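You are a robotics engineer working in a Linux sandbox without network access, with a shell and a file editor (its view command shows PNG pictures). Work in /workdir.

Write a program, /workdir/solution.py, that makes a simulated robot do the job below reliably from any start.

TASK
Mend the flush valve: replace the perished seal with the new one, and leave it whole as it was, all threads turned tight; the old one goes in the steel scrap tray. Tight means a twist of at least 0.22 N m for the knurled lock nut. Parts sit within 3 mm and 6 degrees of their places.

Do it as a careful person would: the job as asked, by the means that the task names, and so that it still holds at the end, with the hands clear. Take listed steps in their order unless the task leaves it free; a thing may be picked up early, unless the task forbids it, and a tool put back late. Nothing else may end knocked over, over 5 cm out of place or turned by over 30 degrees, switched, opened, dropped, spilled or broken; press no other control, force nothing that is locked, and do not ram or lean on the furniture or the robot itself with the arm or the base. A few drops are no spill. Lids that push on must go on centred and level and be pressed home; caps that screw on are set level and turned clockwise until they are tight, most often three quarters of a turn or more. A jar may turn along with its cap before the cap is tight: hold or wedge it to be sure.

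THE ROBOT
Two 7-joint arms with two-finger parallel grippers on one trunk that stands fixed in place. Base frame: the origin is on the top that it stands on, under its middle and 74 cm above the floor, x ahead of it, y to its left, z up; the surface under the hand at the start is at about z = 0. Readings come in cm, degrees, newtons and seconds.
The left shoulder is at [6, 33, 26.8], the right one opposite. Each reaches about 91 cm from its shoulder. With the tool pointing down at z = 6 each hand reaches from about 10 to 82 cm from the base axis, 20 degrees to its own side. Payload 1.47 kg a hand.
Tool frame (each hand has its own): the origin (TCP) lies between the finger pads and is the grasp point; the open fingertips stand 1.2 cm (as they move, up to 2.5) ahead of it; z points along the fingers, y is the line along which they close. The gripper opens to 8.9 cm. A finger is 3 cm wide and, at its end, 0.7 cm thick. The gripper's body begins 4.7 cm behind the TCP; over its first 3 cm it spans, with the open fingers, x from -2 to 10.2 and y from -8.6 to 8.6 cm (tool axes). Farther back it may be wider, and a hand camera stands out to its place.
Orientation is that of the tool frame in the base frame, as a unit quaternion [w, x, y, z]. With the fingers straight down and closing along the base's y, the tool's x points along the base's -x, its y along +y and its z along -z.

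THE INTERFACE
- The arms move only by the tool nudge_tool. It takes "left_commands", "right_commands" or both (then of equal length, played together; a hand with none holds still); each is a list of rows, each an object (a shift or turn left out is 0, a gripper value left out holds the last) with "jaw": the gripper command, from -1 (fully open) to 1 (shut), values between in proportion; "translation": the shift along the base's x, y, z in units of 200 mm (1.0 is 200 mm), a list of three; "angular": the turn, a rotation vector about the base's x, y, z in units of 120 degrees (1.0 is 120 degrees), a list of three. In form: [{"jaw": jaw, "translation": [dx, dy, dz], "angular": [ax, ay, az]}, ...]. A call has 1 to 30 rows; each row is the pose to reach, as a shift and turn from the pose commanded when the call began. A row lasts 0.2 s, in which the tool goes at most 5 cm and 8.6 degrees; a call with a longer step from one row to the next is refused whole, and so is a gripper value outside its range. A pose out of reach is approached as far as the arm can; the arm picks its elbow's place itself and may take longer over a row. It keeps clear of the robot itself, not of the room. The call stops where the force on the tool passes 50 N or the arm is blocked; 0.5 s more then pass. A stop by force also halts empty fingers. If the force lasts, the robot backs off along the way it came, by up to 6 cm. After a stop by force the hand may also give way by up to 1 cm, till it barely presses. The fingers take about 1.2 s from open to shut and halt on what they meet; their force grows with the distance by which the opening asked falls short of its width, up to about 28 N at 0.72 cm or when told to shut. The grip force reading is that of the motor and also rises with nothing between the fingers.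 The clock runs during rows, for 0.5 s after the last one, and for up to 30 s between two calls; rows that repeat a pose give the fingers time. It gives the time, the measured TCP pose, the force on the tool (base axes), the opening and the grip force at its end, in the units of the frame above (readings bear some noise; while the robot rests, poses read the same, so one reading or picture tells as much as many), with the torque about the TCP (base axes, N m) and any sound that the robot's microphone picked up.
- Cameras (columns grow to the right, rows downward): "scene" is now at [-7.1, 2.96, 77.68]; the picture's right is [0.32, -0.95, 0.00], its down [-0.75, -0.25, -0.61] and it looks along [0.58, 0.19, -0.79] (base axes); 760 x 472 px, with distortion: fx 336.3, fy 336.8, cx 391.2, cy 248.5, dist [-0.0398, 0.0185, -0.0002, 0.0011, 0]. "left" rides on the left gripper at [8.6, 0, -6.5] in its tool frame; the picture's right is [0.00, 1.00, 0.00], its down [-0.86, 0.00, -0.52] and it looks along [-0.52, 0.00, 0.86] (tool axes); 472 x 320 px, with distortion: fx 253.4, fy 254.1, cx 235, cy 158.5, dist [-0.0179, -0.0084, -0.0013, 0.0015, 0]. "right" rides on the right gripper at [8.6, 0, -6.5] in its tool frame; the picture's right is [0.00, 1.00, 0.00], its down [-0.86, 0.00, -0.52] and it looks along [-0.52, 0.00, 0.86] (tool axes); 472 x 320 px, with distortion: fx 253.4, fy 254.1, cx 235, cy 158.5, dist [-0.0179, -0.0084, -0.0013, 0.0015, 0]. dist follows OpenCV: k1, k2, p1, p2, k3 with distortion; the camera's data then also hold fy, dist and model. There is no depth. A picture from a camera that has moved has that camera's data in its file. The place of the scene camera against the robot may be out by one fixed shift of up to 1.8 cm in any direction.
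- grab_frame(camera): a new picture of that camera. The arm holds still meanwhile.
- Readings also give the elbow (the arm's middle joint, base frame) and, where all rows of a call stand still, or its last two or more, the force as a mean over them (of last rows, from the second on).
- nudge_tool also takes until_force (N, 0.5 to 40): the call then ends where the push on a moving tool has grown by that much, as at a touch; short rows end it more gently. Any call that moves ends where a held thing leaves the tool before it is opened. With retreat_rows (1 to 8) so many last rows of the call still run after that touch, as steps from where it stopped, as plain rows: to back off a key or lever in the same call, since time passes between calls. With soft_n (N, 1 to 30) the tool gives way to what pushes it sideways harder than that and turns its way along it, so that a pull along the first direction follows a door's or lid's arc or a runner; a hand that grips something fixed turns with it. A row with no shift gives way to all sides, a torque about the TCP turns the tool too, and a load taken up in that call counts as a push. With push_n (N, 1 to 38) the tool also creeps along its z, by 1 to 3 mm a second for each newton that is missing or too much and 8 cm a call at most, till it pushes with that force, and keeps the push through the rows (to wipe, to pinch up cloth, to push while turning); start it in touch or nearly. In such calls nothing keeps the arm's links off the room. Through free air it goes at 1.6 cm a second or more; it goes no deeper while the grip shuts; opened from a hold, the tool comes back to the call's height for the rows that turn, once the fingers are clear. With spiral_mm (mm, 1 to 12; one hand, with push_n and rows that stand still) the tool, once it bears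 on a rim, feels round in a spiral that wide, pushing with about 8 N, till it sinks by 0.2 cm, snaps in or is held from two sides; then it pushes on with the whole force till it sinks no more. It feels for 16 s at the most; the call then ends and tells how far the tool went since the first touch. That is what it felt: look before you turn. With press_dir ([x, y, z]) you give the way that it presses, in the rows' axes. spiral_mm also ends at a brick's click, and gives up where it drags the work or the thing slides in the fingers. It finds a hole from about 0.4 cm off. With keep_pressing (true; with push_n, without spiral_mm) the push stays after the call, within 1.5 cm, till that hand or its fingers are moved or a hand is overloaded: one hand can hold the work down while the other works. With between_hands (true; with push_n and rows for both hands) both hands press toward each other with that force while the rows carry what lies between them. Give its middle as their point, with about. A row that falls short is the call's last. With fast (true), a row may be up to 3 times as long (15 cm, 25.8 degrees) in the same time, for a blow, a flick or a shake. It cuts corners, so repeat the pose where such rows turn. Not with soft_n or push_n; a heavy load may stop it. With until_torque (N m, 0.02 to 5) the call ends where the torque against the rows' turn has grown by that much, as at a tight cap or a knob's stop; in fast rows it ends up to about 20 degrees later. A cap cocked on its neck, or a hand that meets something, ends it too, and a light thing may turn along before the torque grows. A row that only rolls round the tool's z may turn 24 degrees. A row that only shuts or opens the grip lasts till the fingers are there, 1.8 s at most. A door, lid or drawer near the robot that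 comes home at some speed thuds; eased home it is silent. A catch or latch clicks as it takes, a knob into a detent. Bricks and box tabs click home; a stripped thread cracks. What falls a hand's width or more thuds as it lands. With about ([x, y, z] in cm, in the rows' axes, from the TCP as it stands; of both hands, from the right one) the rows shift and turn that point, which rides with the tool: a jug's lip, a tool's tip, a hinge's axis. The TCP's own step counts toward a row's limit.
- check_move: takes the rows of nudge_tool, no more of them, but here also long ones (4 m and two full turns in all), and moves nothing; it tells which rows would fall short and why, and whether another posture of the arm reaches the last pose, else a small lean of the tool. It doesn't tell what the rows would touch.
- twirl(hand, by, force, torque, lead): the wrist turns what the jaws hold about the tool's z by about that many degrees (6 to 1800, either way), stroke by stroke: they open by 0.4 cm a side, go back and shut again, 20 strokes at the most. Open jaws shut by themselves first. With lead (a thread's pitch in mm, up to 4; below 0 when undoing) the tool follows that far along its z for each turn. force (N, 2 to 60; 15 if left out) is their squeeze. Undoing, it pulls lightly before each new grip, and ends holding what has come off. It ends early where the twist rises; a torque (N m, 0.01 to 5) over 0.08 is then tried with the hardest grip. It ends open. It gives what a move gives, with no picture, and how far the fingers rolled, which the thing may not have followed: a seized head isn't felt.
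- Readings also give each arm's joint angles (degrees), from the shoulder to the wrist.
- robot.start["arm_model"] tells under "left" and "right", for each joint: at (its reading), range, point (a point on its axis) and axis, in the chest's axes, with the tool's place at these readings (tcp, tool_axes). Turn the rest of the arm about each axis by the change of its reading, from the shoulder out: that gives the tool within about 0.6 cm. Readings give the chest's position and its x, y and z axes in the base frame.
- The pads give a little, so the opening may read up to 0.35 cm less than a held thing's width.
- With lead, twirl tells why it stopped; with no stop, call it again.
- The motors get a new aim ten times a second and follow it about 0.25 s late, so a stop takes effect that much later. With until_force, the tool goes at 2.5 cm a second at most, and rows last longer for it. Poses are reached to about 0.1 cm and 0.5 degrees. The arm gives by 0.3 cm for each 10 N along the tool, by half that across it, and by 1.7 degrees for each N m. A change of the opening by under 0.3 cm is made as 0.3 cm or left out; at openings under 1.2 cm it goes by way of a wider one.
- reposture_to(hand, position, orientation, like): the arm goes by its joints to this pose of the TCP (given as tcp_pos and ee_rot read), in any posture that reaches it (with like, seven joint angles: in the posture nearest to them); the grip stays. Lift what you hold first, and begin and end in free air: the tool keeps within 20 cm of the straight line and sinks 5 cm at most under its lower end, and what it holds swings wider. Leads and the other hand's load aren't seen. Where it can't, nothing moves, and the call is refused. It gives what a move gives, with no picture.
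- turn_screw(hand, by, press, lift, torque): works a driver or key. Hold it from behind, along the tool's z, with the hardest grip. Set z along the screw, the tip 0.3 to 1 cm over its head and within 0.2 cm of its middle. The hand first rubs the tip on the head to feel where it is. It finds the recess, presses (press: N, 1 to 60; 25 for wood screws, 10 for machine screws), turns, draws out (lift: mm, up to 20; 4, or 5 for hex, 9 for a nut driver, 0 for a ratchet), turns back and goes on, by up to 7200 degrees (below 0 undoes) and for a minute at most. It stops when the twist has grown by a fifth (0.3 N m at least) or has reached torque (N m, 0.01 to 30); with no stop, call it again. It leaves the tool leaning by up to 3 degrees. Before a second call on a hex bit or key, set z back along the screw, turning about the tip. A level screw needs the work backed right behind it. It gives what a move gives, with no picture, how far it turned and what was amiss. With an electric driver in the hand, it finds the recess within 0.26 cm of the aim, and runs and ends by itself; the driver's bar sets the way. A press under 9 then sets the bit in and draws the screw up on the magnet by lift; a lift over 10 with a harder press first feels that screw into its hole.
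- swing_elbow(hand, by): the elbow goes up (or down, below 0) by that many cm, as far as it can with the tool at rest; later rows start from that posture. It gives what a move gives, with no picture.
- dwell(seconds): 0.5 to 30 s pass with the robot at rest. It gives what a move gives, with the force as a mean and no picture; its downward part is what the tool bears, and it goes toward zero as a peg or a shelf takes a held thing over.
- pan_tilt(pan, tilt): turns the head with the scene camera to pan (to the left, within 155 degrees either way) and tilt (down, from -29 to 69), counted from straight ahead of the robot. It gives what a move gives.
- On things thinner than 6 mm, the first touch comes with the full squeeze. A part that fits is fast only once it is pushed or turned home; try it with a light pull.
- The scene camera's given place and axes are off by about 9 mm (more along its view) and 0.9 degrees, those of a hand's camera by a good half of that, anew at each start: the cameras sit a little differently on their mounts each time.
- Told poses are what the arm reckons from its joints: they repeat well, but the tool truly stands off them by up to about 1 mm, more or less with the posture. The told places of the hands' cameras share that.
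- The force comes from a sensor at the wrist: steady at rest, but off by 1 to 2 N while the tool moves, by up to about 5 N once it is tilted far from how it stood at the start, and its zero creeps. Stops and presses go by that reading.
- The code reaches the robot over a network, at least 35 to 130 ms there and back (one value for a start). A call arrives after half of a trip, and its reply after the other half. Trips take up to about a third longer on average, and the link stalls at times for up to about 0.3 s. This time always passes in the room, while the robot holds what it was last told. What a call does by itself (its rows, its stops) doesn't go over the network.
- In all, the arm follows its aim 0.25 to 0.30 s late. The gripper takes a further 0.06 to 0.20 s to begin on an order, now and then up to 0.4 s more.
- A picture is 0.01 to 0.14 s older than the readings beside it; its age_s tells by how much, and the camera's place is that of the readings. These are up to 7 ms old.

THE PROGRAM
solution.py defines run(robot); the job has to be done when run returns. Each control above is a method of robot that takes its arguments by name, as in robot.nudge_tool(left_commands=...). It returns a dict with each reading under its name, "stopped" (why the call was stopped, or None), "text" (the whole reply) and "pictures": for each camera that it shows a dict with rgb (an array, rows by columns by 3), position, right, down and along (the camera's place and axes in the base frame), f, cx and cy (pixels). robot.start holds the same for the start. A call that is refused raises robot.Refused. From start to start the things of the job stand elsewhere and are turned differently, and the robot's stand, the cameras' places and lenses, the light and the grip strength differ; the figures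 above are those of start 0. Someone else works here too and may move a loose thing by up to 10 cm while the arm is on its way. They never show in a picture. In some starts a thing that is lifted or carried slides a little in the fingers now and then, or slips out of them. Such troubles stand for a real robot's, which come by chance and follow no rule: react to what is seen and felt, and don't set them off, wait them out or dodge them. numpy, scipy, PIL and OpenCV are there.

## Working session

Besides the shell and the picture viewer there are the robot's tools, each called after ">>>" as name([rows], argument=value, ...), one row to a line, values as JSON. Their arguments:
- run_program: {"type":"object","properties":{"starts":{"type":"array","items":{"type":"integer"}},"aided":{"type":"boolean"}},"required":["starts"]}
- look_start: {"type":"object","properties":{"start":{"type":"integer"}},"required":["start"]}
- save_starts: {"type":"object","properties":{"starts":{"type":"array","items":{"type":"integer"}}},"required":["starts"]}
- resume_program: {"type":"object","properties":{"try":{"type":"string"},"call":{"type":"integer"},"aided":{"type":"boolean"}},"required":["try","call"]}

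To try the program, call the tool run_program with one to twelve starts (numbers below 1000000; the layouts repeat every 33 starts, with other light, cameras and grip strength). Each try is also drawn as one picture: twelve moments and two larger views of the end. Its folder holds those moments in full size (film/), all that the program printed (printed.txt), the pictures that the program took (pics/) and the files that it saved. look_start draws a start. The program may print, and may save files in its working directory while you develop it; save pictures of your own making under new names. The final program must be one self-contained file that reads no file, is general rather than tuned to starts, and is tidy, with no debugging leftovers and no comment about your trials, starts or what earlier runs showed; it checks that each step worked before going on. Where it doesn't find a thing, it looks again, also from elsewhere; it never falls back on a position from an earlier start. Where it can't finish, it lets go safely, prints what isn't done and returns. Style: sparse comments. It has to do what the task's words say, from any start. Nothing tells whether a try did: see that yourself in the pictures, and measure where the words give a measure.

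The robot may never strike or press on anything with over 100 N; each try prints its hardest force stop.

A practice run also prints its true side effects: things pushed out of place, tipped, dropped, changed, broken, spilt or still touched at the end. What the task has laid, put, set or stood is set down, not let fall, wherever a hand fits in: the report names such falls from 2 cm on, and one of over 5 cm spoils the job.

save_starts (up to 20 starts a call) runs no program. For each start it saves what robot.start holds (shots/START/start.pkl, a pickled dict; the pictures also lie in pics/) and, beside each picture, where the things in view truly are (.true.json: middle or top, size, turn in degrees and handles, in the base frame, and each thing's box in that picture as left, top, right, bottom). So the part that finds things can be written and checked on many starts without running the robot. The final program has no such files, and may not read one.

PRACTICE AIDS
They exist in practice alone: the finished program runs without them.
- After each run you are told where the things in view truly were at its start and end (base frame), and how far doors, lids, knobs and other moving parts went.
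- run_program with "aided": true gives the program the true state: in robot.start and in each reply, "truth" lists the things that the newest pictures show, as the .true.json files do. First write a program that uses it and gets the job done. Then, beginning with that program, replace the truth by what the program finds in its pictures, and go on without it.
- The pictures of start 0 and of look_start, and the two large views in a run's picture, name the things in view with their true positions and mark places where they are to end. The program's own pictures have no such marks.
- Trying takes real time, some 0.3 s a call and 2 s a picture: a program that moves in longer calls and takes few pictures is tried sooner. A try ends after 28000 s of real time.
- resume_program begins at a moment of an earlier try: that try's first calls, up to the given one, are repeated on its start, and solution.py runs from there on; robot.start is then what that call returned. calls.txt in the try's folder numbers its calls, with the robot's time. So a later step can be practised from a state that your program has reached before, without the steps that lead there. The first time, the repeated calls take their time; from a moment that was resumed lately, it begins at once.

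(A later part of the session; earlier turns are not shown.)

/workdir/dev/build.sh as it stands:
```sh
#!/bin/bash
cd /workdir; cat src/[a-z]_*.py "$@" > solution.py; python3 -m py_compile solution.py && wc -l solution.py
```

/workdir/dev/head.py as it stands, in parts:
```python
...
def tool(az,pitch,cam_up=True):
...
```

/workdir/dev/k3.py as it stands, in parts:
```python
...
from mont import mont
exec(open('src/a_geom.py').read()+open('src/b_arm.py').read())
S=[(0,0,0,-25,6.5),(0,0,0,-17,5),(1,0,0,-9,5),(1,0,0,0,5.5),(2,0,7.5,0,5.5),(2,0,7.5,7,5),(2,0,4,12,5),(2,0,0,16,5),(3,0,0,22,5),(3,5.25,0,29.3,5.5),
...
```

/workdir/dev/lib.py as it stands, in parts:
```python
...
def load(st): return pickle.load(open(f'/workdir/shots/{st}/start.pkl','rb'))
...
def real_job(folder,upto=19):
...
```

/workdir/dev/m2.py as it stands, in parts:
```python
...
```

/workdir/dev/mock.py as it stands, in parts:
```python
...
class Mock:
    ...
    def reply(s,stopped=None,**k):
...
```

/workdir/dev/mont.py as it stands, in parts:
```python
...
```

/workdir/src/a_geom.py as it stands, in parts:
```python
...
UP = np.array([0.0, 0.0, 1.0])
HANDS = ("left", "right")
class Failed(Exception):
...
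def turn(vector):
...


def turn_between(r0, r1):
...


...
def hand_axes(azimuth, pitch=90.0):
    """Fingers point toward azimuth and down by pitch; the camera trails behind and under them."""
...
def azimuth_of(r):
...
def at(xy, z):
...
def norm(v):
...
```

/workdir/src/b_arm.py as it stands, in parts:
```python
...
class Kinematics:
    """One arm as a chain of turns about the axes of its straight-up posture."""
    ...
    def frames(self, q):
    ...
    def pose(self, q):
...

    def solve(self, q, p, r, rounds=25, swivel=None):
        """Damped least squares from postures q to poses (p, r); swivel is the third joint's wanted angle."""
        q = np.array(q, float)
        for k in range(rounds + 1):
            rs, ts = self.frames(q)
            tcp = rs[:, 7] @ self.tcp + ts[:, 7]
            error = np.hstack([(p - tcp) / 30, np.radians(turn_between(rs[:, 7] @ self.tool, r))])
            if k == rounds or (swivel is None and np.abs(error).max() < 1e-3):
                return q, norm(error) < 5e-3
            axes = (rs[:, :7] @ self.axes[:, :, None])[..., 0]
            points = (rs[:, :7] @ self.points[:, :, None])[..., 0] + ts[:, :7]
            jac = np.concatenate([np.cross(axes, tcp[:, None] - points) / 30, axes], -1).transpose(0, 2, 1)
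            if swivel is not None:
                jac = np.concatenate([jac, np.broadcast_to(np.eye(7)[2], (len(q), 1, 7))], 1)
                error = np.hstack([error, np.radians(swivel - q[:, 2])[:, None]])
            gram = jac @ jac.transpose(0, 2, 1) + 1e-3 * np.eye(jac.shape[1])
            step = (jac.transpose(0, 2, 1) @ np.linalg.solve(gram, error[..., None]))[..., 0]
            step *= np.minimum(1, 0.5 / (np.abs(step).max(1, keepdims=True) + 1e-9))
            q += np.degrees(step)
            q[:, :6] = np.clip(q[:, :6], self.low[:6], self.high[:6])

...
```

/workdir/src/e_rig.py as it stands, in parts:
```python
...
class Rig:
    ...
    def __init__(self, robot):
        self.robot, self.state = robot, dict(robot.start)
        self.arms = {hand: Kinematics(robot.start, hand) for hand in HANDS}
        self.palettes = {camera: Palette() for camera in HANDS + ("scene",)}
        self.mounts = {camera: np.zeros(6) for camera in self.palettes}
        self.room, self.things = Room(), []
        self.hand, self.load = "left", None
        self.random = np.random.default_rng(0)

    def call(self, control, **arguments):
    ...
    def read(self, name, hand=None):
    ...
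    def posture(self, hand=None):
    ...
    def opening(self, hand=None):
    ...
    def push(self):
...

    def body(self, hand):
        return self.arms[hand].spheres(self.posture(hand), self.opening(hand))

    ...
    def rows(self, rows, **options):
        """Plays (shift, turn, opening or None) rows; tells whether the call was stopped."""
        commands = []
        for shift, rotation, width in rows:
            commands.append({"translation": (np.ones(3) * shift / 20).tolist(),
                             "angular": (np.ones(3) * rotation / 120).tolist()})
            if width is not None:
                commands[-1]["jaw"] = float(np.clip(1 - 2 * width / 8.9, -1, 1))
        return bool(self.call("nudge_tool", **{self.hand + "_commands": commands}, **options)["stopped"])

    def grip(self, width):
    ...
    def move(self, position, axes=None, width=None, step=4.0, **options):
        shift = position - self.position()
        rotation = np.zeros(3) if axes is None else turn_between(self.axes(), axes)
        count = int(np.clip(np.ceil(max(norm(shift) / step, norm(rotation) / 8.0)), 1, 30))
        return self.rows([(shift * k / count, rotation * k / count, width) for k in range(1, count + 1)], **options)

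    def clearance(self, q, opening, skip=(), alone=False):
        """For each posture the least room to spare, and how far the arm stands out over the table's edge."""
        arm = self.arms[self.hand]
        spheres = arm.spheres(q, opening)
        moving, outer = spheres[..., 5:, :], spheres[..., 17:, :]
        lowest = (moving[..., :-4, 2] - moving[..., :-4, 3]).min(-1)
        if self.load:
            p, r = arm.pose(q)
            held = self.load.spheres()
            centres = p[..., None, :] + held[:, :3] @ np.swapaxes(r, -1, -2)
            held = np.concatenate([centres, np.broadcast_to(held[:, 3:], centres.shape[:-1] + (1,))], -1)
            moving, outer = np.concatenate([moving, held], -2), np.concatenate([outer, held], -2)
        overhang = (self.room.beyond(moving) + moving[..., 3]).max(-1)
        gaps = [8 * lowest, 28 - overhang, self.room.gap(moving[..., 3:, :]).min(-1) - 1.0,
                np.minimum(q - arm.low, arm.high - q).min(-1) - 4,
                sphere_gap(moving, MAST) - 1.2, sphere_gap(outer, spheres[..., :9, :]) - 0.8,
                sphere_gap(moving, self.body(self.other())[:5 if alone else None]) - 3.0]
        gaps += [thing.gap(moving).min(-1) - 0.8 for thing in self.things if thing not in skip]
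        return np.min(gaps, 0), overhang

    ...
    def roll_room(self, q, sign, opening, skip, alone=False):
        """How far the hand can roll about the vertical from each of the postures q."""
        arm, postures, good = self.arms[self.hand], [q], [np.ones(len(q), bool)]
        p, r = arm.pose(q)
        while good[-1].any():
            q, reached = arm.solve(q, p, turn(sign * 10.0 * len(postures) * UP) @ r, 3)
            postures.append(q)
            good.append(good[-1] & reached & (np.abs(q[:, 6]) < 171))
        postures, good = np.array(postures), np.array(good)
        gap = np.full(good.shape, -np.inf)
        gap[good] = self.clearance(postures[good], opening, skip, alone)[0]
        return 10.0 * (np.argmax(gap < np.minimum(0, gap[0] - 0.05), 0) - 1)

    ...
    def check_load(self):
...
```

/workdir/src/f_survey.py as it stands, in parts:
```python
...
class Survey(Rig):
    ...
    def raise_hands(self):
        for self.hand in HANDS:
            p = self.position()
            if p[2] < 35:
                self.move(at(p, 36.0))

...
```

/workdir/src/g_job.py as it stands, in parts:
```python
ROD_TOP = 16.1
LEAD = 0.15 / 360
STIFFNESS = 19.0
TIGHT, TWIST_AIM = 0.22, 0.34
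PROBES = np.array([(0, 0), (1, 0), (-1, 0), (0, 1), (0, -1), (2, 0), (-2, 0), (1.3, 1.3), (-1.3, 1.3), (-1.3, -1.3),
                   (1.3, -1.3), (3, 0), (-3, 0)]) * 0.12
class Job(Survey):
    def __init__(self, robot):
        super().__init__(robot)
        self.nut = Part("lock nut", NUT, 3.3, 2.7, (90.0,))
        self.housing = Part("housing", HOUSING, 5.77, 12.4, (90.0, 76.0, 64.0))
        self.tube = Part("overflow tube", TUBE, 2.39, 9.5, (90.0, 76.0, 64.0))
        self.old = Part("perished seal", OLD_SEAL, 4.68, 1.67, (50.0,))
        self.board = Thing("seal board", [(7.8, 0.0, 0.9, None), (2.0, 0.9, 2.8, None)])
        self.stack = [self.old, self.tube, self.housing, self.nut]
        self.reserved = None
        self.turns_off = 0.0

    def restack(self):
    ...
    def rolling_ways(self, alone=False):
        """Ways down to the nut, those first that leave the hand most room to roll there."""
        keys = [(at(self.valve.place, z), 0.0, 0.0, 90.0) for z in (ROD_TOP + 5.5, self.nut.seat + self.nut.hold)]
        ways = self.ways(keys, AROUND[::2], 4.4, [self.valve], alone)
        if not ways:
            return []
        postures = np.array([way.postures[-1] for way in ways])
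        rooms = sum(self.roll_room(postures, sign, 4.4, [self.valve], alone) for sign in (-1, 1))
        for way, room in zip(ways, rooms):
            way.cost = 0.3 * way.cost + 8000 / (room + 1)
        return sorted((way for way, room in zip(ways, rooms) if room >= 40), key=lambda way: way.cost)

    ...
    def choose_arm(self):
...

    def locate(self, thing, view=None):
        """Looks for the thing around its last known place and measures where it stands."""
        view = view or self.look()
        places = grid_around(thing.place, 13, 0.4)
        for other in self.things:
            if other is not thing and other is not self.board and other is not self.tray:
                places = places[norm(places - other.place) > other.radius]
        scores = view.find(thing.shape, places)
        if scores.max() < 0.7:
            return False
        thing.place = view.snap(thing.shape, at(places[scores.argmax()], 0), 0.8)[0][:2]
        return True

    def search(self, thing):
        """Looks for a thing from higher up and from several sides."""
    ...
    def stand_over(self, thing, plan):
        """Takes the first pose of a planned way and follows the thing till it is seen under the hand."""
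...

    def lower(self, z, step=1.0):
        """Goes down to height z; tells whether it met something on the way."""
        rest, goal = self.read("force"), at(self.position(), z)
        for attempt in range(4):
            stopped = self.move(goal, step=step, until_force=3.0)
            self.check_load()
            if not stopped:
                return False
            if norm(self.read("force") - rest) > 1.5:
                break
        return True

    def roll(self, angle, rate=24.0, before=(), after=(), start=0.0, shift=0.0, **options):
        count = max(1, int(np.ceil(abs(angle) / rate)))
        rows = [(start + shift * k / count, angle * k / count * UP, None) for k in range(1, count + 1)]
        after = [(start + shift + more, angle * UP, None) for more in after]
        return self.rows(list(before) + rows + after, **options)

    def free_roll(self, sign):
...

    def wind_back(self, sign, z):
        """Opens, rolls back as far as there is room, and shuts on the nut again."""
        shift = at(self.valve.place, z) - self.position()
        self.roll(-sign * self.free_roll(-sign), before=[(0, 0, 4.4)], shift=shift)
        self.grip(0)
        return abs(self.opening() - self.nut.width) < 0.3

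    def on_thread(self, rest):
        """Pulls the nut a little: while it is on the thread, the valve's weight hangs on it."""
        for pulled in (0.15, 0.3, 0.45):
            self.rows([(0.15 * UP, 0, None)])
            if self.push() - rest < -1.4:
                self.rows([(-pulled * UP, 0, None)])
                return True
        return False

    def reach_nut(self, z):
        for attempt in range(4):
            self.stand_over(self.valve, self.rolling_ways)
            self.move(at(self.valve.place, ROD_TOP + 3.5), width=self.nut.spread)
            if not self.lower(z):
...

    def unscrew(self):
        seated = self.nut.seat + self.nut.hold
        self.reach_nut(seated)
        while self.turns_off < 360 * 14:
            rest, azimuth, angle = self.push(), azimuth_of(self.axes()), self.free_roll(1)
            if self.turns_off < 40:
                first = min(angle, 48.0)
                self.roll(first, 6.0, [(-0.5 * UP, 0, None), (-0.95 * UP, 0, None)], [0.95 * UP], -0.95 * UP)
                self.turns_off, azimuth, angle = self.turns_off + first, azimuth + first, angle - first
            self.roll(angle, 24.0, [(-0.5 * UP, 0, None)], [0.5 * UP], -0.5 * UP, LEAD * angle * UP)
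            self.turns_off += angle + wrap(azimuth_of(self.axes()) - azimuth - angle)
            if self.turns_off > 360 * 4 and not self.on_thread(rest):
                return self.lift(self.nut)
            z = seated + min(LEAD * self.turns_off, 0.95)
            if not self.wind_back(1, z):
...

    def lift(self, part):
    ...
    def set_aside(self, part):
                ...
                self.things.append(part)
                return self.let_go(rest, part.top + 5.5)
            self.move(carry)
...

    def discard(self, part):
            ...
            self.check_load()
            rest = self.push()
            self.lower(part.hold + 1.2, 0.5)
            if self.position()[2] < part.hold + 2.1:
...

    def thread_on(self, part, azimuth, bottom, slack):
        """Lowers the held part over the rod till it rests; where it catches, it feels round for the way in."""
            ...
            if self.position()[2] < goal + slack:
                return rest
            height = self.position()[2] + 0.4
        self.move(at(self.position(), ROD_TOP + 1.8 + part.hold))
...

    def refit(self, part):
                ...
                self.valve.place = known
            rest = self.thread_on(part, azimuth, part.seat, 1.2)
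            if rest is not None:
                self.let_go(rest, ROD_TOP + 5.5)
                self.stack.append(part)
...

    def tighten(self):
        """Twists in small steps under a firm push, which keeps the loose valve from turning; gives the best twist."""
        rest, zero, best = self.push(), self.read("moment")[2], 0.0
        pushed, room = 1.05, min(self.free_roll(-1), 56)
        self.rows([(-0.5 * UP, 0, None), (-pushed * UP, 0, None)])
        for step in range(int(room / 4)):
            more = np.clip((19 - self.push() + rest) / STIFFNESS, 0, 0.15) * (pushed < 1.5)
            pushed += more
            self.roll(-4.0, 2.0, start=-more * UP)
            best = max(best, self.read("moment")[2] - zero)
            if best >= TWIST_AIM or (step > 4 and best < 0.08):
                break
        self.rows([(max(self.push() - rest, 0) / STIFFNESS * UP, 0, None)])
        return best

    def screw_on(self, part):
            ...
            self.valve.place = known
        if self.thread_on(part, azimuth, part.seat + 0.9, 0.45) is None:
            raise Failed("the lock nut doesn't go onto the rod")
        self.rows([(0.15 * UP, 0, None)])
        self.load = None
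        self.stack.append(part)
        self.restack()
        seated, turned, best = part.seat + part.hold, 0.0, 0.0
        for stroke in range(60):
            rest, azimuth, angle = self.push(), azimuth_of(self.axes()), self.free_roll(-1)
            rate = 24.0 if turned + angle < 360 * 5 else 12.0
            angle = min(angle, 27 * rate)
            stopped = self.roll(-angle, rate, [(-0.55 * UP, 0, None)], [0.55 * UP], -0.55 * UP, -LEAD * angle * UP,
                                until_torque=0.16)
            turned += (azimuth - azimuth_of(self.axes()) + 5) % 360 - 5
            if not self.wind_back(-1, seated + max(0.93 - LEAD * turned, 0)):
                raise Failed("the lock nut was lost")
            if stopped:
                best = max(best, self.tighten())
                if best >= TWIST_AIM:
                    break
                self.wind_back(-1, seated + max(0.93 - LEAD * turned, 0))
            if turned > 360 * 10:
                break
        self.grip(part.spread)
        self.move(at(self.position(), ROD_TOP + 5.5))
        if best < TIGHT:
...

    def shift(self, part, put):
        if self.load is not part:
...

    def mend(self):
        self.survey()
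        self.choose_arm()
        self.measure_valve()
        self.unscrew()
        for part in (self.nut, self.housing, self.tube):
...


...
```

```bash
cd /workdir; cat dev/mock.py; cat > /tmp/t1.py <<'EOF'
exec(open('/workdir/dev/lib.py').read())
j=real_job('runs/023_start15',27); j.hand='right'
s,rec=pickle.load(open('runs/023_start15/replay.pkl','rb'))
arm=j.arms['right']
Q={n:np.array(rec[n-1][2]['right_joint angles']) for n in range(32,41)}
print(arm.low,arm.high)
for a,b,ang in((32,33,48),(33,34,182),(34,35,-240),(36,37,248),(37,38,-320),(39,40,30)):
    for step in (10,24):
        q=Q[a][None]; p,r=arm.pose(q); n=int(np.ceil(abs(ang)/step))
        for k in range(1,n+1): q,ok=arm.solve(q,p,turn(ang*k/n*UP)@r,3)
        print(a,step,q[0].round(),Q[b].round())
j.state.update(rec[38][2]); q=Q[39][None]; p,r=arm.pose(q)
for k in range(8):
    q,ok=arm.solve(q,p,turn(10*k*UP)@r,3); print(k,ok,q.round(),j.clearance(q,4.4,[j.valve]))
EOF
python3 /tmp/t1.py
```

```text
"""Crude stand-in for the robot: kinematics, vertical contacts, flat-colour pictures."""
exec(open('/workdir/dev/lib.py').read())
class Refused(Exception): pass
COL={'grey':(110,112,112),'plain':(70,70,68),'red':(190,60,50),'blue':(60,90,190),'pale':(205,203,195),'dark':(45,45,45),None:(150,150,150)}
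def boxhit(c,size,yaw,eye,rays):
    R=turn(yaw*UP); e=(eye-c)@R; d=rays@R; d=np.where(np.abs(d)<1e-6,1e-6,d)
    t0,t1=(-np.array(size)/2-e)/d,(np.array(size)/2-e)/d
    a,b=np.minimum(t0,t1).max(-1),np.maximum(t0,t1).min(-1)
    return np.where((a<b)&(a>0),a,np.inf)
class P:
    def __init__(s,name,shape,xy,width,z=None):
        s.name,s.shape,s.width=name,standing(shape),width; s.seat=min(c[1] for c in shape)
        s.p=at(xy,s.seat if z is None else z); s.h=max(c[2] for c in s.shape); s.r=max(c[0] for c in s.shape)
class Mock:
    Refused=Refused
    def __init__(s,st,T,table,seed=0):
        s.start=dict(load(st)); s.state={k:v for k,v in s.start.items() if k not in('pictures','arm_model')}
        s.K={h:Kinematics(s.start,h) for h in HANDS}; s.q={h:np.array(s.start[h+'_joint angles']) for h in HANDS}
        s.w={h:8.89 for h in HANDS}; s.t=0.; s.T=T; s.table=table; s.rng=np.random.default_rng(seed)
        v=T['flush valve base']['centre'][:2]; s.valve=np.array(v)
        s.parts={p.name:p for p in [P('old',OLD_SEAL,v,4.68),P('tube',TUBE,v,2.39),P('hous',HOUSING,v,5.77),P('nut',NUT,v,3.3),P('new',NEW_SEAL,T['new seal']['centre'],4.68,2.0)]}
        s.board=np.array(T['new seal']['centre'][:2]); s.tray=np.array(T['scrap']['top'][:2]); s.trayyaw=T['scrap']['yaw']
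        s.held=None; s.thread=0.; s.force=0.; s.mz=0.; s.pan=list(s.start['head pan, tilt']); s.worst={}; s.hook=None; s.n=0
        s.boxes=[]
        if 'valve leaflet' in T:
            t=T['valve leaflet']; s.boxes.append((np.array(t['centre']),t['size'],t['yaw'],(215,215,215)))
        for n,c in (('small t-shirt',(220,120,50)),('purple towel',(120,70,150))):
            if n in T:
                (cx,cy),sz,an=cv2.minAreaRect(np.array(T[n]['corners'],np.float32)[:,:2].copy()); h=T[n]['top_z']
                s.boxes.append((np.array([cx,cy,h/2]),(sz[0],sz[1],h),an,c))
        s.cam0={c:s.start['pictures'][c] for c in HANDS+('scene',)}
        s.start['pictures']={c:s.picture(c) for c in s.cam0}
    def picture(s,c):
        pic=dict(s.cam0[c])
        if c=='scene':
            a,t=s.pan; R=hand_axes(a,t); pic.update(position=np.array([-7.,0,78])+2*heading(a),along=R[:,2],down=R[:,0],right=-R[:,1])
            pic['right']=np.cross(pic['down'],pic['along'])
        else:
            p,R=s.K[c].pose(s.q[c]); n=np.hypot(.86,.52)
            pic.update(position=p+R@[8.6,0,-6.5],right=R@[0,1,0],down=R@[-.86/n,0,-.52/n],along=R@[-.52/n,0,.86/n])
        pic['dist']=np.zeros(5); H,W=pic['rgb'].shape[:2]
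        u,v=np.meshgrid(np.arange(W),np.arange(H)); eye=pic['position']
        rays=(((u-pic['cx'])/pic['f'])[...,None]*pic['right']+((v-pic['cy'])/pic['fy'])[...,None]*pic['down']+pic['along']).astype(np.float32)
        t=np.where(rays[...,2]<-1e-3,-eye[2]/np.minimum(rays[...,2],-1e-3),1e5); g=eye+t[...,None]*rays
        cen,sides,half=s.table; on=(np.abs((g[...,:2]-cen)@sides)<half).all(-1)
        im=np.where(on[...,None],[190,160,115],[120,120,118]).astype(np.float32); t=np.where(on,t,1e5)
        def put(tt,col,sl=np.s_[:,:]):
            m=tt<t[sl]; t[sl][m]=tt[m]; im[sl][m]=col if np.ndim(col)==1 else col[m]
        def window(c,r):
            l=(c-eye); z=l@pic['along']
            if z<-r: return None
            if z<r*1.3: return np.s_[:,:]
            x,y=pic['cx']+pic['f']*(l@pic['right'])/z,pic['cy']+pic['f']*(l@pic['down'])/z; k=pic['f']*r/(z-r)*1.6+2
            sl=np.s_[max(0,int(y-k)):max(0,int(y+k)),max(0,int(x-k)):max(0,int(x+k))]
            return sl if t[sl].size else None
        for c_,size,yaw,col in s.boxes+[(at(s.tray,1.4),(13,11,2.8),s.trayyaw,(150,152,152)),(at(s.board,.4),(11,11,.8),0,(180,150,105))]:
            sl=window(c_,norm(np.array(size))/2)
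            if sl: put(boxhit(c_,size,yaw,eye,rays[sl]),np.array(col),sl)
        for shape,base in [(BASE,at(s.valve,0))]+[(p.shape,p.p) for p in s.parts.values()]:
            h=max(c[2] for c in shape); sl=window(base+h/2*UP,h/2+5)
            if sl:
                tt,i=cast(shape,eye-base,rays[sl]); tt[tt<0]=np.inf
                z=eye[2]+tt*rays[sl][...,2]-base[2]; tops=np.array([c[2] for c in shape])[i]
                put(tt,np.array([COL[c[3]] for c in shape])[i]*np.where(np.abs(z-tops)<1e-3,1,.85)[...,None],sl)
        im*=(0.8+0.2*u/W)[...,None]
        pic['rgb']=(im+s.rng.normal(0,2,im.shape[:2])[...,None]).clip(0,255).astype(np.uint8)
        return pic
    def reply(s,stopped=None,**k):
        s.n+=1; s.t+=0.1
        if s.hook: s.hook(s)
        r=dict(stopped=stopped,text=stopped or '',time=round(s.t,1),pictures={}); r['head pan, tilt']=s.pan
        for h in HANDS:
            p,R=s.K[h].pose(s.q[h]); mine=s.held and s.held[0]==h or h==getattr(s,'last',None)
            r.update({h+'_tcp_pos':np.round(p,2).tolist(),h+'_ee_rot':to_quat(R),h+'_joint angles':s.q[h].tolist(),h+'_opening':s.w[h],h+'_grip_force':0,
                      h+'_force':[0,0,s.force*mine],h+'_moment':[0,0,s.mz*mine]})
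        r.update(k); return r
    def on_rod(s,p): return norm(p.p[:2]-s.valve)<0.3 and p.p[2]<16.1
    def support(s,p,xy,z):
        if norm(xy-s.valve)<0.3:
            if p.name=='nut': return 15.3
            return p.seat
        if norm(xy-s.valve)<p.r+0.4 and z>15: return 16.1
        if norm(xy-s.board)<1 and p.name=='new': return 2.0
        if norm(xy-s.tray)<5: return 0.4
        return 0.
    def check(s,h):
        sp=s.K[h].spheres(s.q[h],s.w[h]); o=HANDS[1-HANDS.index(h)]
        g={'mast':sphere_gap(sp[5:],MAST),'other':sphere_gap(sp[5:],s.K[o].spheres(s.q[o],s.w[o])),'table':(sp[5:-2,2]-sp[5:-2,3]).min()}
        for i,(c,size,yaw,col) in enumerate(s.boxes):
            g['box%d'%i]=(norm(np.maximum(np.abs((sp[:,:3]-c)@turn(yaw*UP))-np.array(size)/2,0))-sp[:,3])[5:].min()
        cen,sides,half=s.table; g['edge']=20-((np.abs((sp[5:,:2]-cen)@sides)-half).max(1)+sp[5:,3]).max()
        for k,v in g.items():
            if v<s.worst.get(k,(99,))[0]: s.worst[k]=(round(float(v),1),s.n+1)
    def goto(s,h,p,R):
        s.last=h; p=p.copy(); s.force=0.; K=s.K[h]; p0,R0=K.pose(s.q[h])
        if s.held:
            part,off=s.held[1:]; c=p+R@off
            if part.name=='nut' and s.on_rod(part) and part.p[2]<15.35 and (s.thread<2230 or wrap(azimuth_of(R)-azimuth_of(R0))<-0.5):
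                s.thread=min(s.thread+wrap(azimuth_of(R)-azimuth_of(R0)),2232.); s.mz=max(0,-s.thread)*0.02; s.thread=max(s.thread,-25)
                part.p[2]=14.4+max(s.thread,0)*LEAD; s.force=max((part.p[2]-c[2])*19,-2.7 if s.thread<2230 else 0)
            else:
                if s.on_rod(part): c[:2]=s.valve
                z=s.support(part,c[:2],part.p[2]); s.force=max(z-c[2],0)*19; part.p=at(c,max(z,c[2]))
        else: s.mz=0
        q,ok=K.solve(s.q[h][None],p[None],R[None],10)
        if not ok[0] or abs(q[0,6])>175.5: return 'short'
        s.q[h]=q[0]; s.check(h)
    def drop(s):
        part=s.held[1]; s.held=None; s.force=0
        if not(part.name=='nut' and s.on_rod(part)):
            z=s.support(part,part.p[:2],part.p[2])
            if part.p[2]-z>1.5: print('FALL',part.name,part.p[2]-z)
            part.p[2]=z
    def jaws(s,h,w):
        p,R=s.K[h].pose(s.q[h])
        if s.held and s.held[0]==h:
            if w<s.held[1].width: return
            s.drop()
        for part in sorted(s.parts.values(),key=lambda x:-x.width):
            if w<part.width<s.w[h]+.01 and norm(p[:2]-part.p[:2])<1.3 and part.p[2]<p[2]<part.p[2]+part.h+1.3:
                s.held=(h,part,R.T@(part.p-p)); s.w[h]=part.width; return
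        s.w[h]=w
    def nudge_tool(s,left_commands=None,right_commands=None,until_force=None,until_torque=None,**k):
        h,rows=('left',left_commands) if left_commands else ('right',right_commands)
        if not 0<len(rows)<=30: raise Refused('rows')
        p0,R0=s.K[h].pose(s.q[h]); d0,a0=np.zeros(3),np.zeros(3); f0=s.force; stop=None
        for row in rows:
            d,a=np.array(row.get('translation',[0,0,0]))*20,np.array(row.get('angular',[0,0,0]))*120
            roll=norm(np.cross(a-a0,R0[:,2]))<0.3 and norm(d-d0)<1
            if norm(d-d0)>5 or norm(a-a0)>(24.05 if roll else 8.6): raise Refused('step %s %s'%(d-d0,a-a0))
            s.t+=max(0.2,norm(d-d0)/2.5 if until_force else 0)
            for u in np.linspace(0,1,(int(norm(d-d0)/0.1) if until_force and s.held else int(norm(a-a0)/6) if until_torque else 0)+2)[1:]:
                if s.goto(h,p0+d0+u*(d-d0),turn(a0+u*(a-a0))@R0): stop='fell short'
                if until_force and s.force-f0>until_force: stop='force'
                if until_torque and s.mz>until_torque: stop='torque'
                if stop: break
            if stop: break
            if 'jaw' in row:
                w=(1-row['jaw'])/2*8.9; s.t+=min(abs(w-s.w[h]),2.5)/7*(norm(d-d0)+norm(a-a0)==0); s.jaws(h,w)
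            d0,a0=d,a
        s.t+=0.5; return s.reply(stop)
    def reposture_to(s,hand,position,orientation,like):
        q0,q1=s.q[hand].copy(),np.array(like)
        for q in np.linspace(q0,q1,12):
            s.q[hand]=q; s.check(hand)
        if s.held:
            p,R=s.K[hand].pose(q1); s.held[1].p=p+R@s.held[2]
        s.t+=0.7+np.abs(q1-q0).max()/50; return s.reply()
    def pan_tilt(s,pan,tilt): s.pan=[pan,tilt]; s.t+=2; return s.reply()
    def dwell(s,seconds): s.t+=seconds; return s.reply()
    def grab_frame(s,camera):
        s.t+=.1; return dict(stopped=None,text='',time=round(s.t,1),pictures={camera:s.picture(camera)})
def layout(st):
    L=pickle.load(open('/workdir/dev/layouts.pkl','rb')); T=dict(L[st])
    T.setdefault('new seal',{'centre':[6,-50,2.3]})
    if T['scrap']['top'][0]>70:
        T.setdefault('small t-shirt',L[0]['small t-shirt']); T.setdefault('purple towel',L[16]['purple towel']); c,half=[55,-2],[60,40]
    else:
        t=T['purple towel']['centre']; c,half=np.array(t[:2])-np.array([8.8,37.3])*(-1 if st==3 else 1),[40,60]
        T.setdefault('small t-shirt',L[17]['small t-shirt'])
    return T,(np.array(c,float),np.eye(2),np.array(half,float))
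def until_fail(st):
    m=Mock(st,*layout(st)); j=Job(m)
    try: j.mend()
    except Failed as e: print(st,'FAILED',e)
    return m,j
def gaps(j,q,opening=None,skip=()):
    arm=j.arms[j.hand]; sp=arm.spheres(q,opening or j.opening()); mv=sp[...,5:,:]
    G={'low':8*(mv[...,:-4,2]-mv[...,:-4,3]).min(-1),'over':28-(j.room.beyond(mv)+mv[...,3]).max(-1),'room':j.room.gap(mv[...,3:,:]).min(-1)-1,
       'lim':np.minimum(q-arm.low,arm.high-q).min(-1)-4,'mast':sphere_gap(mv,MAST)-1.2,'self':sphere_gap(sp[...,17:,:],sp[...,:9,:])-.8,'other':sphere_gap(mv,j.body(j.other()))-3}
    for t in j.things:
        if t not in skip: G[t.name]=t.gap(mv).min(-1)-.8
    return {k:round(float(np.min(v)),1) for k,v in G.items() if np.min(v)<2}
[-175. -116. -175.   -3. -175.  -95. -175.] [175. 118. 175. 181. 175. 178. 175.]
32 10 [ 25. -67.   6. 172.   6.  75.   8.] [ 25. -68.   7. 172.   7.  75.   8.]
32 24 [ 25. -67.   6. 172.   6.  75.   8.] [ 25. -68.   7. 172.   7.  75.   8.]
33 10 [  71.  -77.  -33.  169.  -32.   86. -135.] [  48.  -68.  -15.  171.  -14.   77. -155.]
33 24 [  71.  -77.  -33.  169.  -32.   86. -135.] [  48.  -68.  -15.  171.  -14.   77. -155.]
34 10 [-13. -81.  37. 169.  36.  90.  34.] [-13. -82.  37. 169.  36.  91.  34.]
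34 24 [-13. -81.  37. 169.  36.  90.  34.] [-13. -82.  37. 169.  36.  91.  34.]
36 10 [  50.  -69.  -16.  171.  -15.   78. -160.] [  35.  -67.   -3.  171.   -3.   75. -173.]
36 24 [  50.  -69.  -16.  171.  -15.   78. -161.] [  35.  -67.   -3.  171.   -3.   75. -173.]
37 10 [ -43. -106.   45.  164.   50.  117.   82.] [-32. -99.  46. 167.  48. 108.  90.]
37 24 [ -43. -106.   45.  164.   50.  117.   82.] [-32. -99.  46. 167.  48. 108.  90.]
39 10 [-25. -93.  44. 168.  45. 101.  65.] [-25. -93.  44. 168.  45. 101.  65.]
39 24 [-25. -93.  44. 168.  45. 101.  65.] [-25. -93.  44. 168.  45. 101.  65.]
0 [ True] [[-32. -99.  46. 167.  48. 107.  90.]] (array([-2.08]), array([15.76]))
1 [ True] [[-30. -97.  45. 167.  47. 105.  81.]] (array([-1.44]), array([16.17]))
2 [ True] [[-28. -95.  45. 168.  46. 103.  73.]] (array([-1.34]), array([16.49]))
3 [ True] [[-25. -93.  44. 168.  45. 101.  65.]] (array([-1.86]), array([16.75]))
4 [ True] [[-23. -91.  43. 168.  44.  99.  57.]] (array([-2.14]), array([16.93]))
5 [ True] [[-21. -89.  42. 169.  43.  97.  49.]] (array([-2.09]), array([17.03]))
6 [ True] [[-19. -87.  41. 169.  41.  95.  40.]] (array([-1.7]), array([17.06]))
7 [ True] [[-16. -85.  40. 169.  40.  93.  32.]] (array([-1.15]), array([17.01]))
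```

```bash
cd /workdir; cp -r src src_023; python3 - <<'EOF'
import re
def sub(path,a,b,count=1):
    s=open(path).read(); assert a in s,(path,a); open(path,'w').write(s.replace(a,b) if count==0 else s.replace(a,b,count))
B,E,G='src/b_arm.py','src/e_rig.py','src/g_job.py'
sub(B,'''    def solve(self, q, p, r, rounds=25, swivel=None):''','''    def levers(self, q):
        """TCP, tool axes, and for each joint how its turn shifts and turns the tool."""
        rs, ts = self.frames(q)
        tcp = rs[:, 7] @ self.tcp + ts[:, 7]
        axes = (rs[:, :7] @ self.axes[:, :, None])[..., 0]
        points = (rs[:, :7] @ self.points[:, :, None])[..., 0] + ts[:, :7]
        return tcp, rs[:, 7] @ self.tool, np.cross(axes, tcp[:, None] - points), axes

    def give(self, q):
        """How far the downward hand yields for each newton on it: the joints' share and its own."""
        shifts = self.levers(q[None])[2][0]
        return 1.24e-5 * shifts.T @ shifts + np.diag([0.017, 0.017, 0.026])

    def solve(self, q, p, r, rounds=25, swivel=None):''')
sub(B,'''            rs, ts = self.frames(q)
            tcp = rs[:, 7] @ self.tcp + ts[:, 7]
            error = np.hstack([(p - tcp) / 30, np.radians(turn_between(rs[:, 7] @ self.tool, r))])''','''            tcp, tool, shifts, axes = self.levers(q)
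            error = np.hstack([(p - tcp) / 30, np.radians(turn_between(tool, r))])''')
sub(B,'''            axes = (rs[:, :7] @ self.axes[:, :, None])[..., 0]
            points = (rs[:, :7] @ self.points[:, :, None])[..., 0] + ts[:, :7]
            jac = np.concatenate([np.cross(axes, tcp[:, None] - points) / 30, axes], -1).transpose(0, 2, 1)''','''            jac = np.concatenate([shifts / 30, axes], -1).transpose(0, 2, 1)''')
sub(E,'''        self.random = np.random.default_rng(0)
''','''        self.aims = {hand: (self.position(hand), self.axes(hand)) for hand in HANDS}
        self.random = np.random.default_rng(0)
''')
sub(E,'''    def body(self, hand):''','''    def give(self, force):
        return self.arms[self.hand].give(self.posture()) @ force

    @property
    def aim(self):
        return self.aims[self.hand][0]

    def note_aim(self, position, axes, stopped):
        """Rows count from the commanded pose, which is the one asked for unless the arm didn't get there."""
        yielded = self.give(self.read("force")) * (not stopped)
        if stopped or norm(self.position() - position) > 0.3 + 1.3 * norm(yielded) \\
                or norm(turn_between(axes, self.axes())) > 3.5:
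            position, axes = self.position() - yielded * (norm(self.read("force")) > 5), self.axes()
        self.aims[self.hand] = position, axes

    def body(self, hand):''')
sub(E,'''        return bool(self.call("nudge_tool", **{self.hand + "_commands": commands}, **options)["stopped"])
''','''        stopped = bool(self.call("nudge_tool", **{self.hand + "_commands": commands}, **options)["stopped"])
        self.note_aim(self.aim + rows[-1][0], turn(np.ones(3) * rows[-1][1]) @ self.aims[self.hand][1], stopped)
        return stopped
''')
sub(E,'''        shift = position - self.position()
        rotation = np.zeros(3) if axes is None else turn_between(self.axes(), axes)
''','''        shift = position - self.aim
        rotation = np.zeros(3) if axes is None else turn_between(self.aims[self.hand][1], axes)
''')
sub(E,'''    def clearance(self,''','''    def go_to_height(self, z, **options):
        return self.move(at(self.aim, z), **options)

    def clearance(self,''')
sub(E,'''            self.check_load()
            if reply["stopped"] or''','''            self.note_aim(p, r, bool(reply["stopped"]))
            self.check_load()
            if reply["stopped"] or''')
sub(E,'''            q, reached = arm.solve(q, p, turn(sign * 10.0 * len(postures) * UP) @ r, 3)
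            postures.append(q)
            good.append(good[-1] & reached & (np.abs(q[:, 6]) < 171))''','''            angle = sign * 10.0 * len(postures)
            q, reached = arm.solve(q, p, turn(angle * UP) @ r, 3)
            postures.append(q)
            # The arm may leave more of the roll to its last joint than this solution does.
            wrist = 0.4 * q[:, 6] + 0.6 * (postures[0][:, 6] + angle * arm.side)
            swing = np.abs(q - postures[0])[:, :6].max(1)
            good.append(good[-1] & reached & (wrist * sign * arm.side < 170) & (swing < 45))''')
s=open(G).read()
s=re.sub(r'self\.move\(at\(self\.position\(\), ([^\n]*?)\)(, step=2\.5)?\)\n',lambda m:f'self.go_to_height({m.group(1)}{m.group(2) or ""})\n',s)
open(G,'w').write(s)
sub('src/f_survey.py','''            p = self.position()
            if p[2] < 35:
                self.move(at(p, 36.0))''','''            if self.aim[2] < 35:
                self.go_to_height(36.0)''')
EOF
grep -n "go_to_height\|position()" src/g_job.py; python3 - <<'EOF'
exec(open('/workdir/dev/lib.py').read())
s=load(0)
for h in HANDS:
    a=Kinematics(s,h); q=np.array(s[h+'_joint angles'])[None]; p,r=a.pose(q)
    print(h,a.side,a.solve(q,p,turn(10*UP)@r,5)[0]-q)
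EOF
```

```text
128:        height = max(self.position()[2], 32.0)
158:        rest, goal = self.read("force"), at(self.position(), z)
203:        shift = at(self.valve.place, z) - self.position()
226:            self.go_to_height(ROD_TOP + 5.5)
245:                self.go_to_height(ROD_TOP + 5.5)
256:        self.go_to_height(ROD_TOP + 1.8 + part.hold, step=2.5)
265:            look = self.position()[2]
276:            self.go_to_height(look)
286:        self.go_to_height(height)
314:            carry, rest = self.position(), self.push()
318:            if self.position()[2] < part.hold + 1.5:
319:                part.place = (self.position() + part.behind * heading(way.azimuth))[:2]
342:            if self.position()[2] < part.hold + 2.1:
359:            if self.position()[2] < goal + slack:
361:            height = self.position()[2] + 0.4
362:        self.go_to_height(ROD_TOP + 1.8 + part.hold)
427:        self.go_to_height(ROD_TOP + 5.5)
448:        self.go_to_height(30.0)
left -1.0 [[-2.95  1.24  1.35  0.19  1.45 -0.93  8.12]]
right 1.0 [[-0.21 -0.01  0.22  0.01 -0.02 -0.01 -9.98]]
```

```bash
cd /workdir; python3 - <<'EOF'
import re
def sub(path,a,b,count=1):
    s=open(path).read(); assert a in s,(path,a); open(path,'w').write(s.replace(a,b) if count==0 else s.replace(a,b,count))
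def method(path,name,new):
    s=open(path).read()
    m=re.search(r'    def %s\(self.*?(?=\n    def |\n    @|\n\n\n|\Z)'%name,s,re.S); assert m,name
    tail='\n' if s[m.end()-1]=='\n' else ''
    open(path,'w').write(s[:m.start()]+new.strip('\n')+tail+s[m.end():])
E,G='src/e_rig.py','src/g_job.py'
sub(E,'postures[0][:, 6] + angle * arm.side','postures[0][:, 6] - angle * arm.side')
sub(E,'(wrist * sign * arm.side < 170)','(wrist * sign * arm.side > -170)')
sub(G,'STIFFNESS = 19.0\n','ROLL_SPREAD = 4.7\n')
sub(G,', 4.4, [self.valve]',', ROLL_SPREAD, [self.valve]',0)
sub(G,'        self.turns_off = 0.0\n','        self.rest, self.unwound = np.zeros(3), 0.0\n')
method(G,'lower','''
    def lower(self, z, step=1.0):
        """Goes down to height z; tells whether it met something on the way."""
        last = np.inf
        for attempt in range(6):
            stopped = self.go_to_height(z, step=step, until_force=3.0)
            self.check_load()
            if not stopped:
                return False
            if self.aim[2] < z + 0.75 or self.aim[2] > last - 0.15:
                break
            last = self.aim[2]
        return True

    def bear(self, push=0.0):
        """The shift after which the hand pushes straight down with this force."""
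        return self.give(self.read("force") - self.rest - push * UP)
''')
method(G,'roll','''
    def roll(self, angle, rate=24.0, start=0.0, lead=0.0, before=(), **options):
        count = max(1, int(np.ceil(abs(angle) / rate)))
        rows = [(start + lead * turned * UP, turned * UP, None) for turned in np.linspace(0, angle, count + 1)[1:]]
        return self.rows(list(before) + rows, **options)

    def stroke(self, angle, rate, push, **options):
        """Turns the nut along its thread under a push that keeps the loose valve from turning with it."""
        azimuth, down, sign = azimuth_of(self.axes()), self.bear(push), np.sign(angle)
        stopped = self.roll(angle, rate, down, LEAD, [(down / 2, 0, None), (down, 0, None)], **options)
        self.unwound += sign * ((sign * (azimuth_of(self.axes()) - azimuth) + 5) % 360 - 5)
        return stopped
''')
method(G,'wind_back','''
    def follow_valve(self):
        """Measures the valve again; a small change is mostly the picture's own error."""
        known = self.valve.place
        found = self.locate(self.valve)
        if norm(self.valve.place - known) < 0.2:
            self.valve.place = 0.65 * known + 0.35 * self.valve.place
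        return found

    def nut_height(self):
        return self.nut.seat + self.nut.hold + np.clip(LEAD * self.unwound, 0, 0.93)

    def shut_on(self, part):
        self.grip(0)
        return abs(self.opening() - part.width) < 0.3

    def regrip(self, sign):
        """Opens, rolls back as far as there is room, and shuts on the nut again."""
        ease = self.bear()
        self.roll(-sign * self.free_roll(-sign), start=ease, before=[(ease, 0, None), (ease, 0, ROLL_SPREAD)])
        if self.free_roll(sign) >= 40 and self.follow_valve() and norm(self.valve.place - self.aim[:2]) < 0.9:
            self.move(at(self.valve.place, self.nut_height()), hand_axes(azimuth_of(self.axes())))
            self.rest = self.read("force")
            if self.shut_on(self.nut):
                return
        self.grip(self.nut.spread)
        self.go_to_height(ROD_TOP + 5.5)
        self.reach_nut(sign)
''')
method(G,'on_thread','''
    def on_thread(self):
        """Pulls the nut a little: while it is on the thread, the valve's weight hangs on it."""
        self.rows([(self.bear(), 0, None)])
        z = self.aim[2]
        for pull in (0.15, 0.3, 0.5, 1.0):
            self.go_to_height(z + pull)
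            if self.push() - self.rest[2] < -1.5:
                self.go_to_height(z, step=0.3)
                return True
        return False
''')
method(G,'reach_nut','''
    def reach_nut(self, sign):
        for attempt in range(4):
            known = self.valve.place
            self.stand_over(self.valve, self.rolling_ways)
            if norm(self.valve.place - known) < 0.2:
                self.valve.place = known
            self.move(at(self.valve.place, ROD_TOP + 3.5), width=ROLL_SPREAD + 0.5)
            if not self.lower(self.nut_height()):
                self.roll(-sign * self.free_roll(-sign), before=[(0, 0, ROLL_SPREAD)])
                self.rest = self.read("force")
                if self.shut_on(self.nut):
                    return
            self.grip(self.nut.spread + 1)
            self.go_to_height(ROD_TOP + 5.5)
        raise Failed("the lock nut can't be gripped")
''')
method(G,'unscrew','''
    def unscrew(self):
        self.reach_nut(1)
        for count in range(70):
            if self.unwound < 45:
                self.stroke(min(self.free_roll(1), 50.0), 6.0, 18.0)
            self.stroke(self.free_roll(1), 24.0, 10.0)
            if self.unwound > 360 * 4 and not self.on_thread():
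                return self.lift(self.nut)
            if self.unwound > 360 * 14:
                break
            self.regrip(1)
        raise Failed("the lock nut doesn't come off")
''')
method(G,'let_go','''
    def let_go(self, height):
        """Eases the push off, opens and rises to the height."""
        part, self.load = self.load, None
        ease = np.clip(self.bear(0.5)[2], 0, 0.6) * UP
        self.rows([(ease, 0, None), (ease, 0, part.width + 1.3)] + [(ease, 0, None)] * 3)
        if self.opening() < part.width + 0.6:
            self.grip(part.width + 1.6)
        self.go_to_height(height)
''')
sub(G,'''                self.grip(0)
                if abs(self.opening() - part.width) < 0.3:
                    return self.lift(part)''','''                if self.shut_on(part):
                    return self.lift(part)''')
sub(G,'''            carry, rest = self.position(), self.push()
            self.move(at(carry, part.hold + 2.5))
            self.check_load()
''','''            carry = self.aim
            self.go_to_height(part.hold + 2.5)
            self.check_load()
            self.rest = self.read("force")
''')
sub(G,'self.let_go(rest, ','self.let_go(',0)
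sub(G,'''            rest = self.push()
            self.lower(part.hold + 1.2, 0.5)''','''            self.rest = self.read("force")
            self.lower(part.hold + 1.2, 0.5)''')
sub(G,'''        rest = self.push()
        for along, across in PROBES:''','''        self.rest = self.read("force")
        for along, across in PROBES:''')
sub(G,'                return rest\n','                return True\n')
sub(G,'''        self.go_to_height(ROD_TOP + 1.8 + part.hold)
        return None''','''        self.go_to_height(ROD_TOP + 1.8 + part.hold)
        return False''')
sub(G,'''            rest = self.thread_on(part, azimuth, part.seat, 1.2)
            if rest is not None:
''','''            if self.thread_on(part, azimuth, part.seat, 1.2):
''')
sub(G,'if self.thread_on(part, azimuth, part.seat + 0.9, 0.45) is None:','if not self.thread_on(part, azimuth, part.seat + 0.9, 0.45):')
method(G,'tighten','''
    def tighten(self):
        """Twists in small steps under a firm push; gives the best twist."""
        zero, best, height = self.read("moment")[2], 0.0, self.position()[2]
        down = self.bear(18.0)
        self.rows([(down / 2, 0, None), (down, 0, None)])
        for step in range(int(min(self.free_roll(-1), 56) / 4)):
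            self.roll(-4.0, 2.0, 0.6 * self.bear(18.0))
            best = max(best, self.read("moment")[2] - zero)
            if best >= TWIST_AIM or (step > 4 and best < 0.08) or self.position()[2] < height - 0.7:
                break
        return best
''')
s=open(G).read()
a=s.index("        self.rows([(0.15 * UP, 0, None)])\n        self.load = None"); b=s.index("    def shift(")
s=s[:a]+'''        self.load = None
        self.stack.append(part)
        self.restack()
        self.unwound, best = 0.93 / LEAD, 0.0
        for count in range(70):
            angle = self.free_roll(-1)
            rate = 24.0 if self.unwound - angle > 400 else 12.0
            stopped = self.stroke(-min(angle, 27 * rate), rate, 10.0, until_torque=0.16)
            if stopped:
                self.regrip(-1)
                best = max(best, self.tighten())
            if best >= TWIST_AIM or self.unwound < -360 * 4:
                break
            self.regrip(-1)
        ease = self.bear()
        self.rows([(ease, 0, None), (ease, 0, part.spread)])
        self.go_to_height(ROD_TOP + 5.5)
        if best < TIGHT:
            raise Failed("the lock nut isn't tight")
        self.locate(self.valve)

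'''+s[b:]
s=s.replace('''        self.choose_arm()
''','''        self.choose_arm()
        self.face(self.valve.place)
''')
s=s.replace('''    def locate(self, thing, view=None):''','''    def face(self, place):
        x, y, z = at(place, 0) - self.robot.start["pictures"]["scene"]["position"]
        tilt = np.degrees(np.arctan2(-z, np.hypot(x, y)))
        self.call("pan_tilt", pan=float(np.clip(np.degrees(np.arctan2(y, x)), -150, 150)), tilt=float(min(tilt, 68)))

    def locate(self, thing, view=None):''')
open(G,'w').write(s)
sub('dev/mock.py','s.force=max((part.p[2]-c[2])*19,','s.force=max((part.p[2]-c[2])*16,')
EOF
timeout 550 python3 dev/m2.py 0 15 17 13
```

```text
0 OK l calls 247 sim 364.6 real 14 {'edge': (-4.4, 8)}
15 OK r calls 313 sim 438.6 real 19 {'edge': (2.3, 193)}
17 OK r calls 314 sim 442.8 real 18 {'mast': (1.3, 13)}
13 OK r calls 383 sim 507.2 real 22 {'box0': (0.6, 157)}
```

```bash
cd /workdir; dev/build.sh dev/log.py
```

```text
1613 solution.py
```

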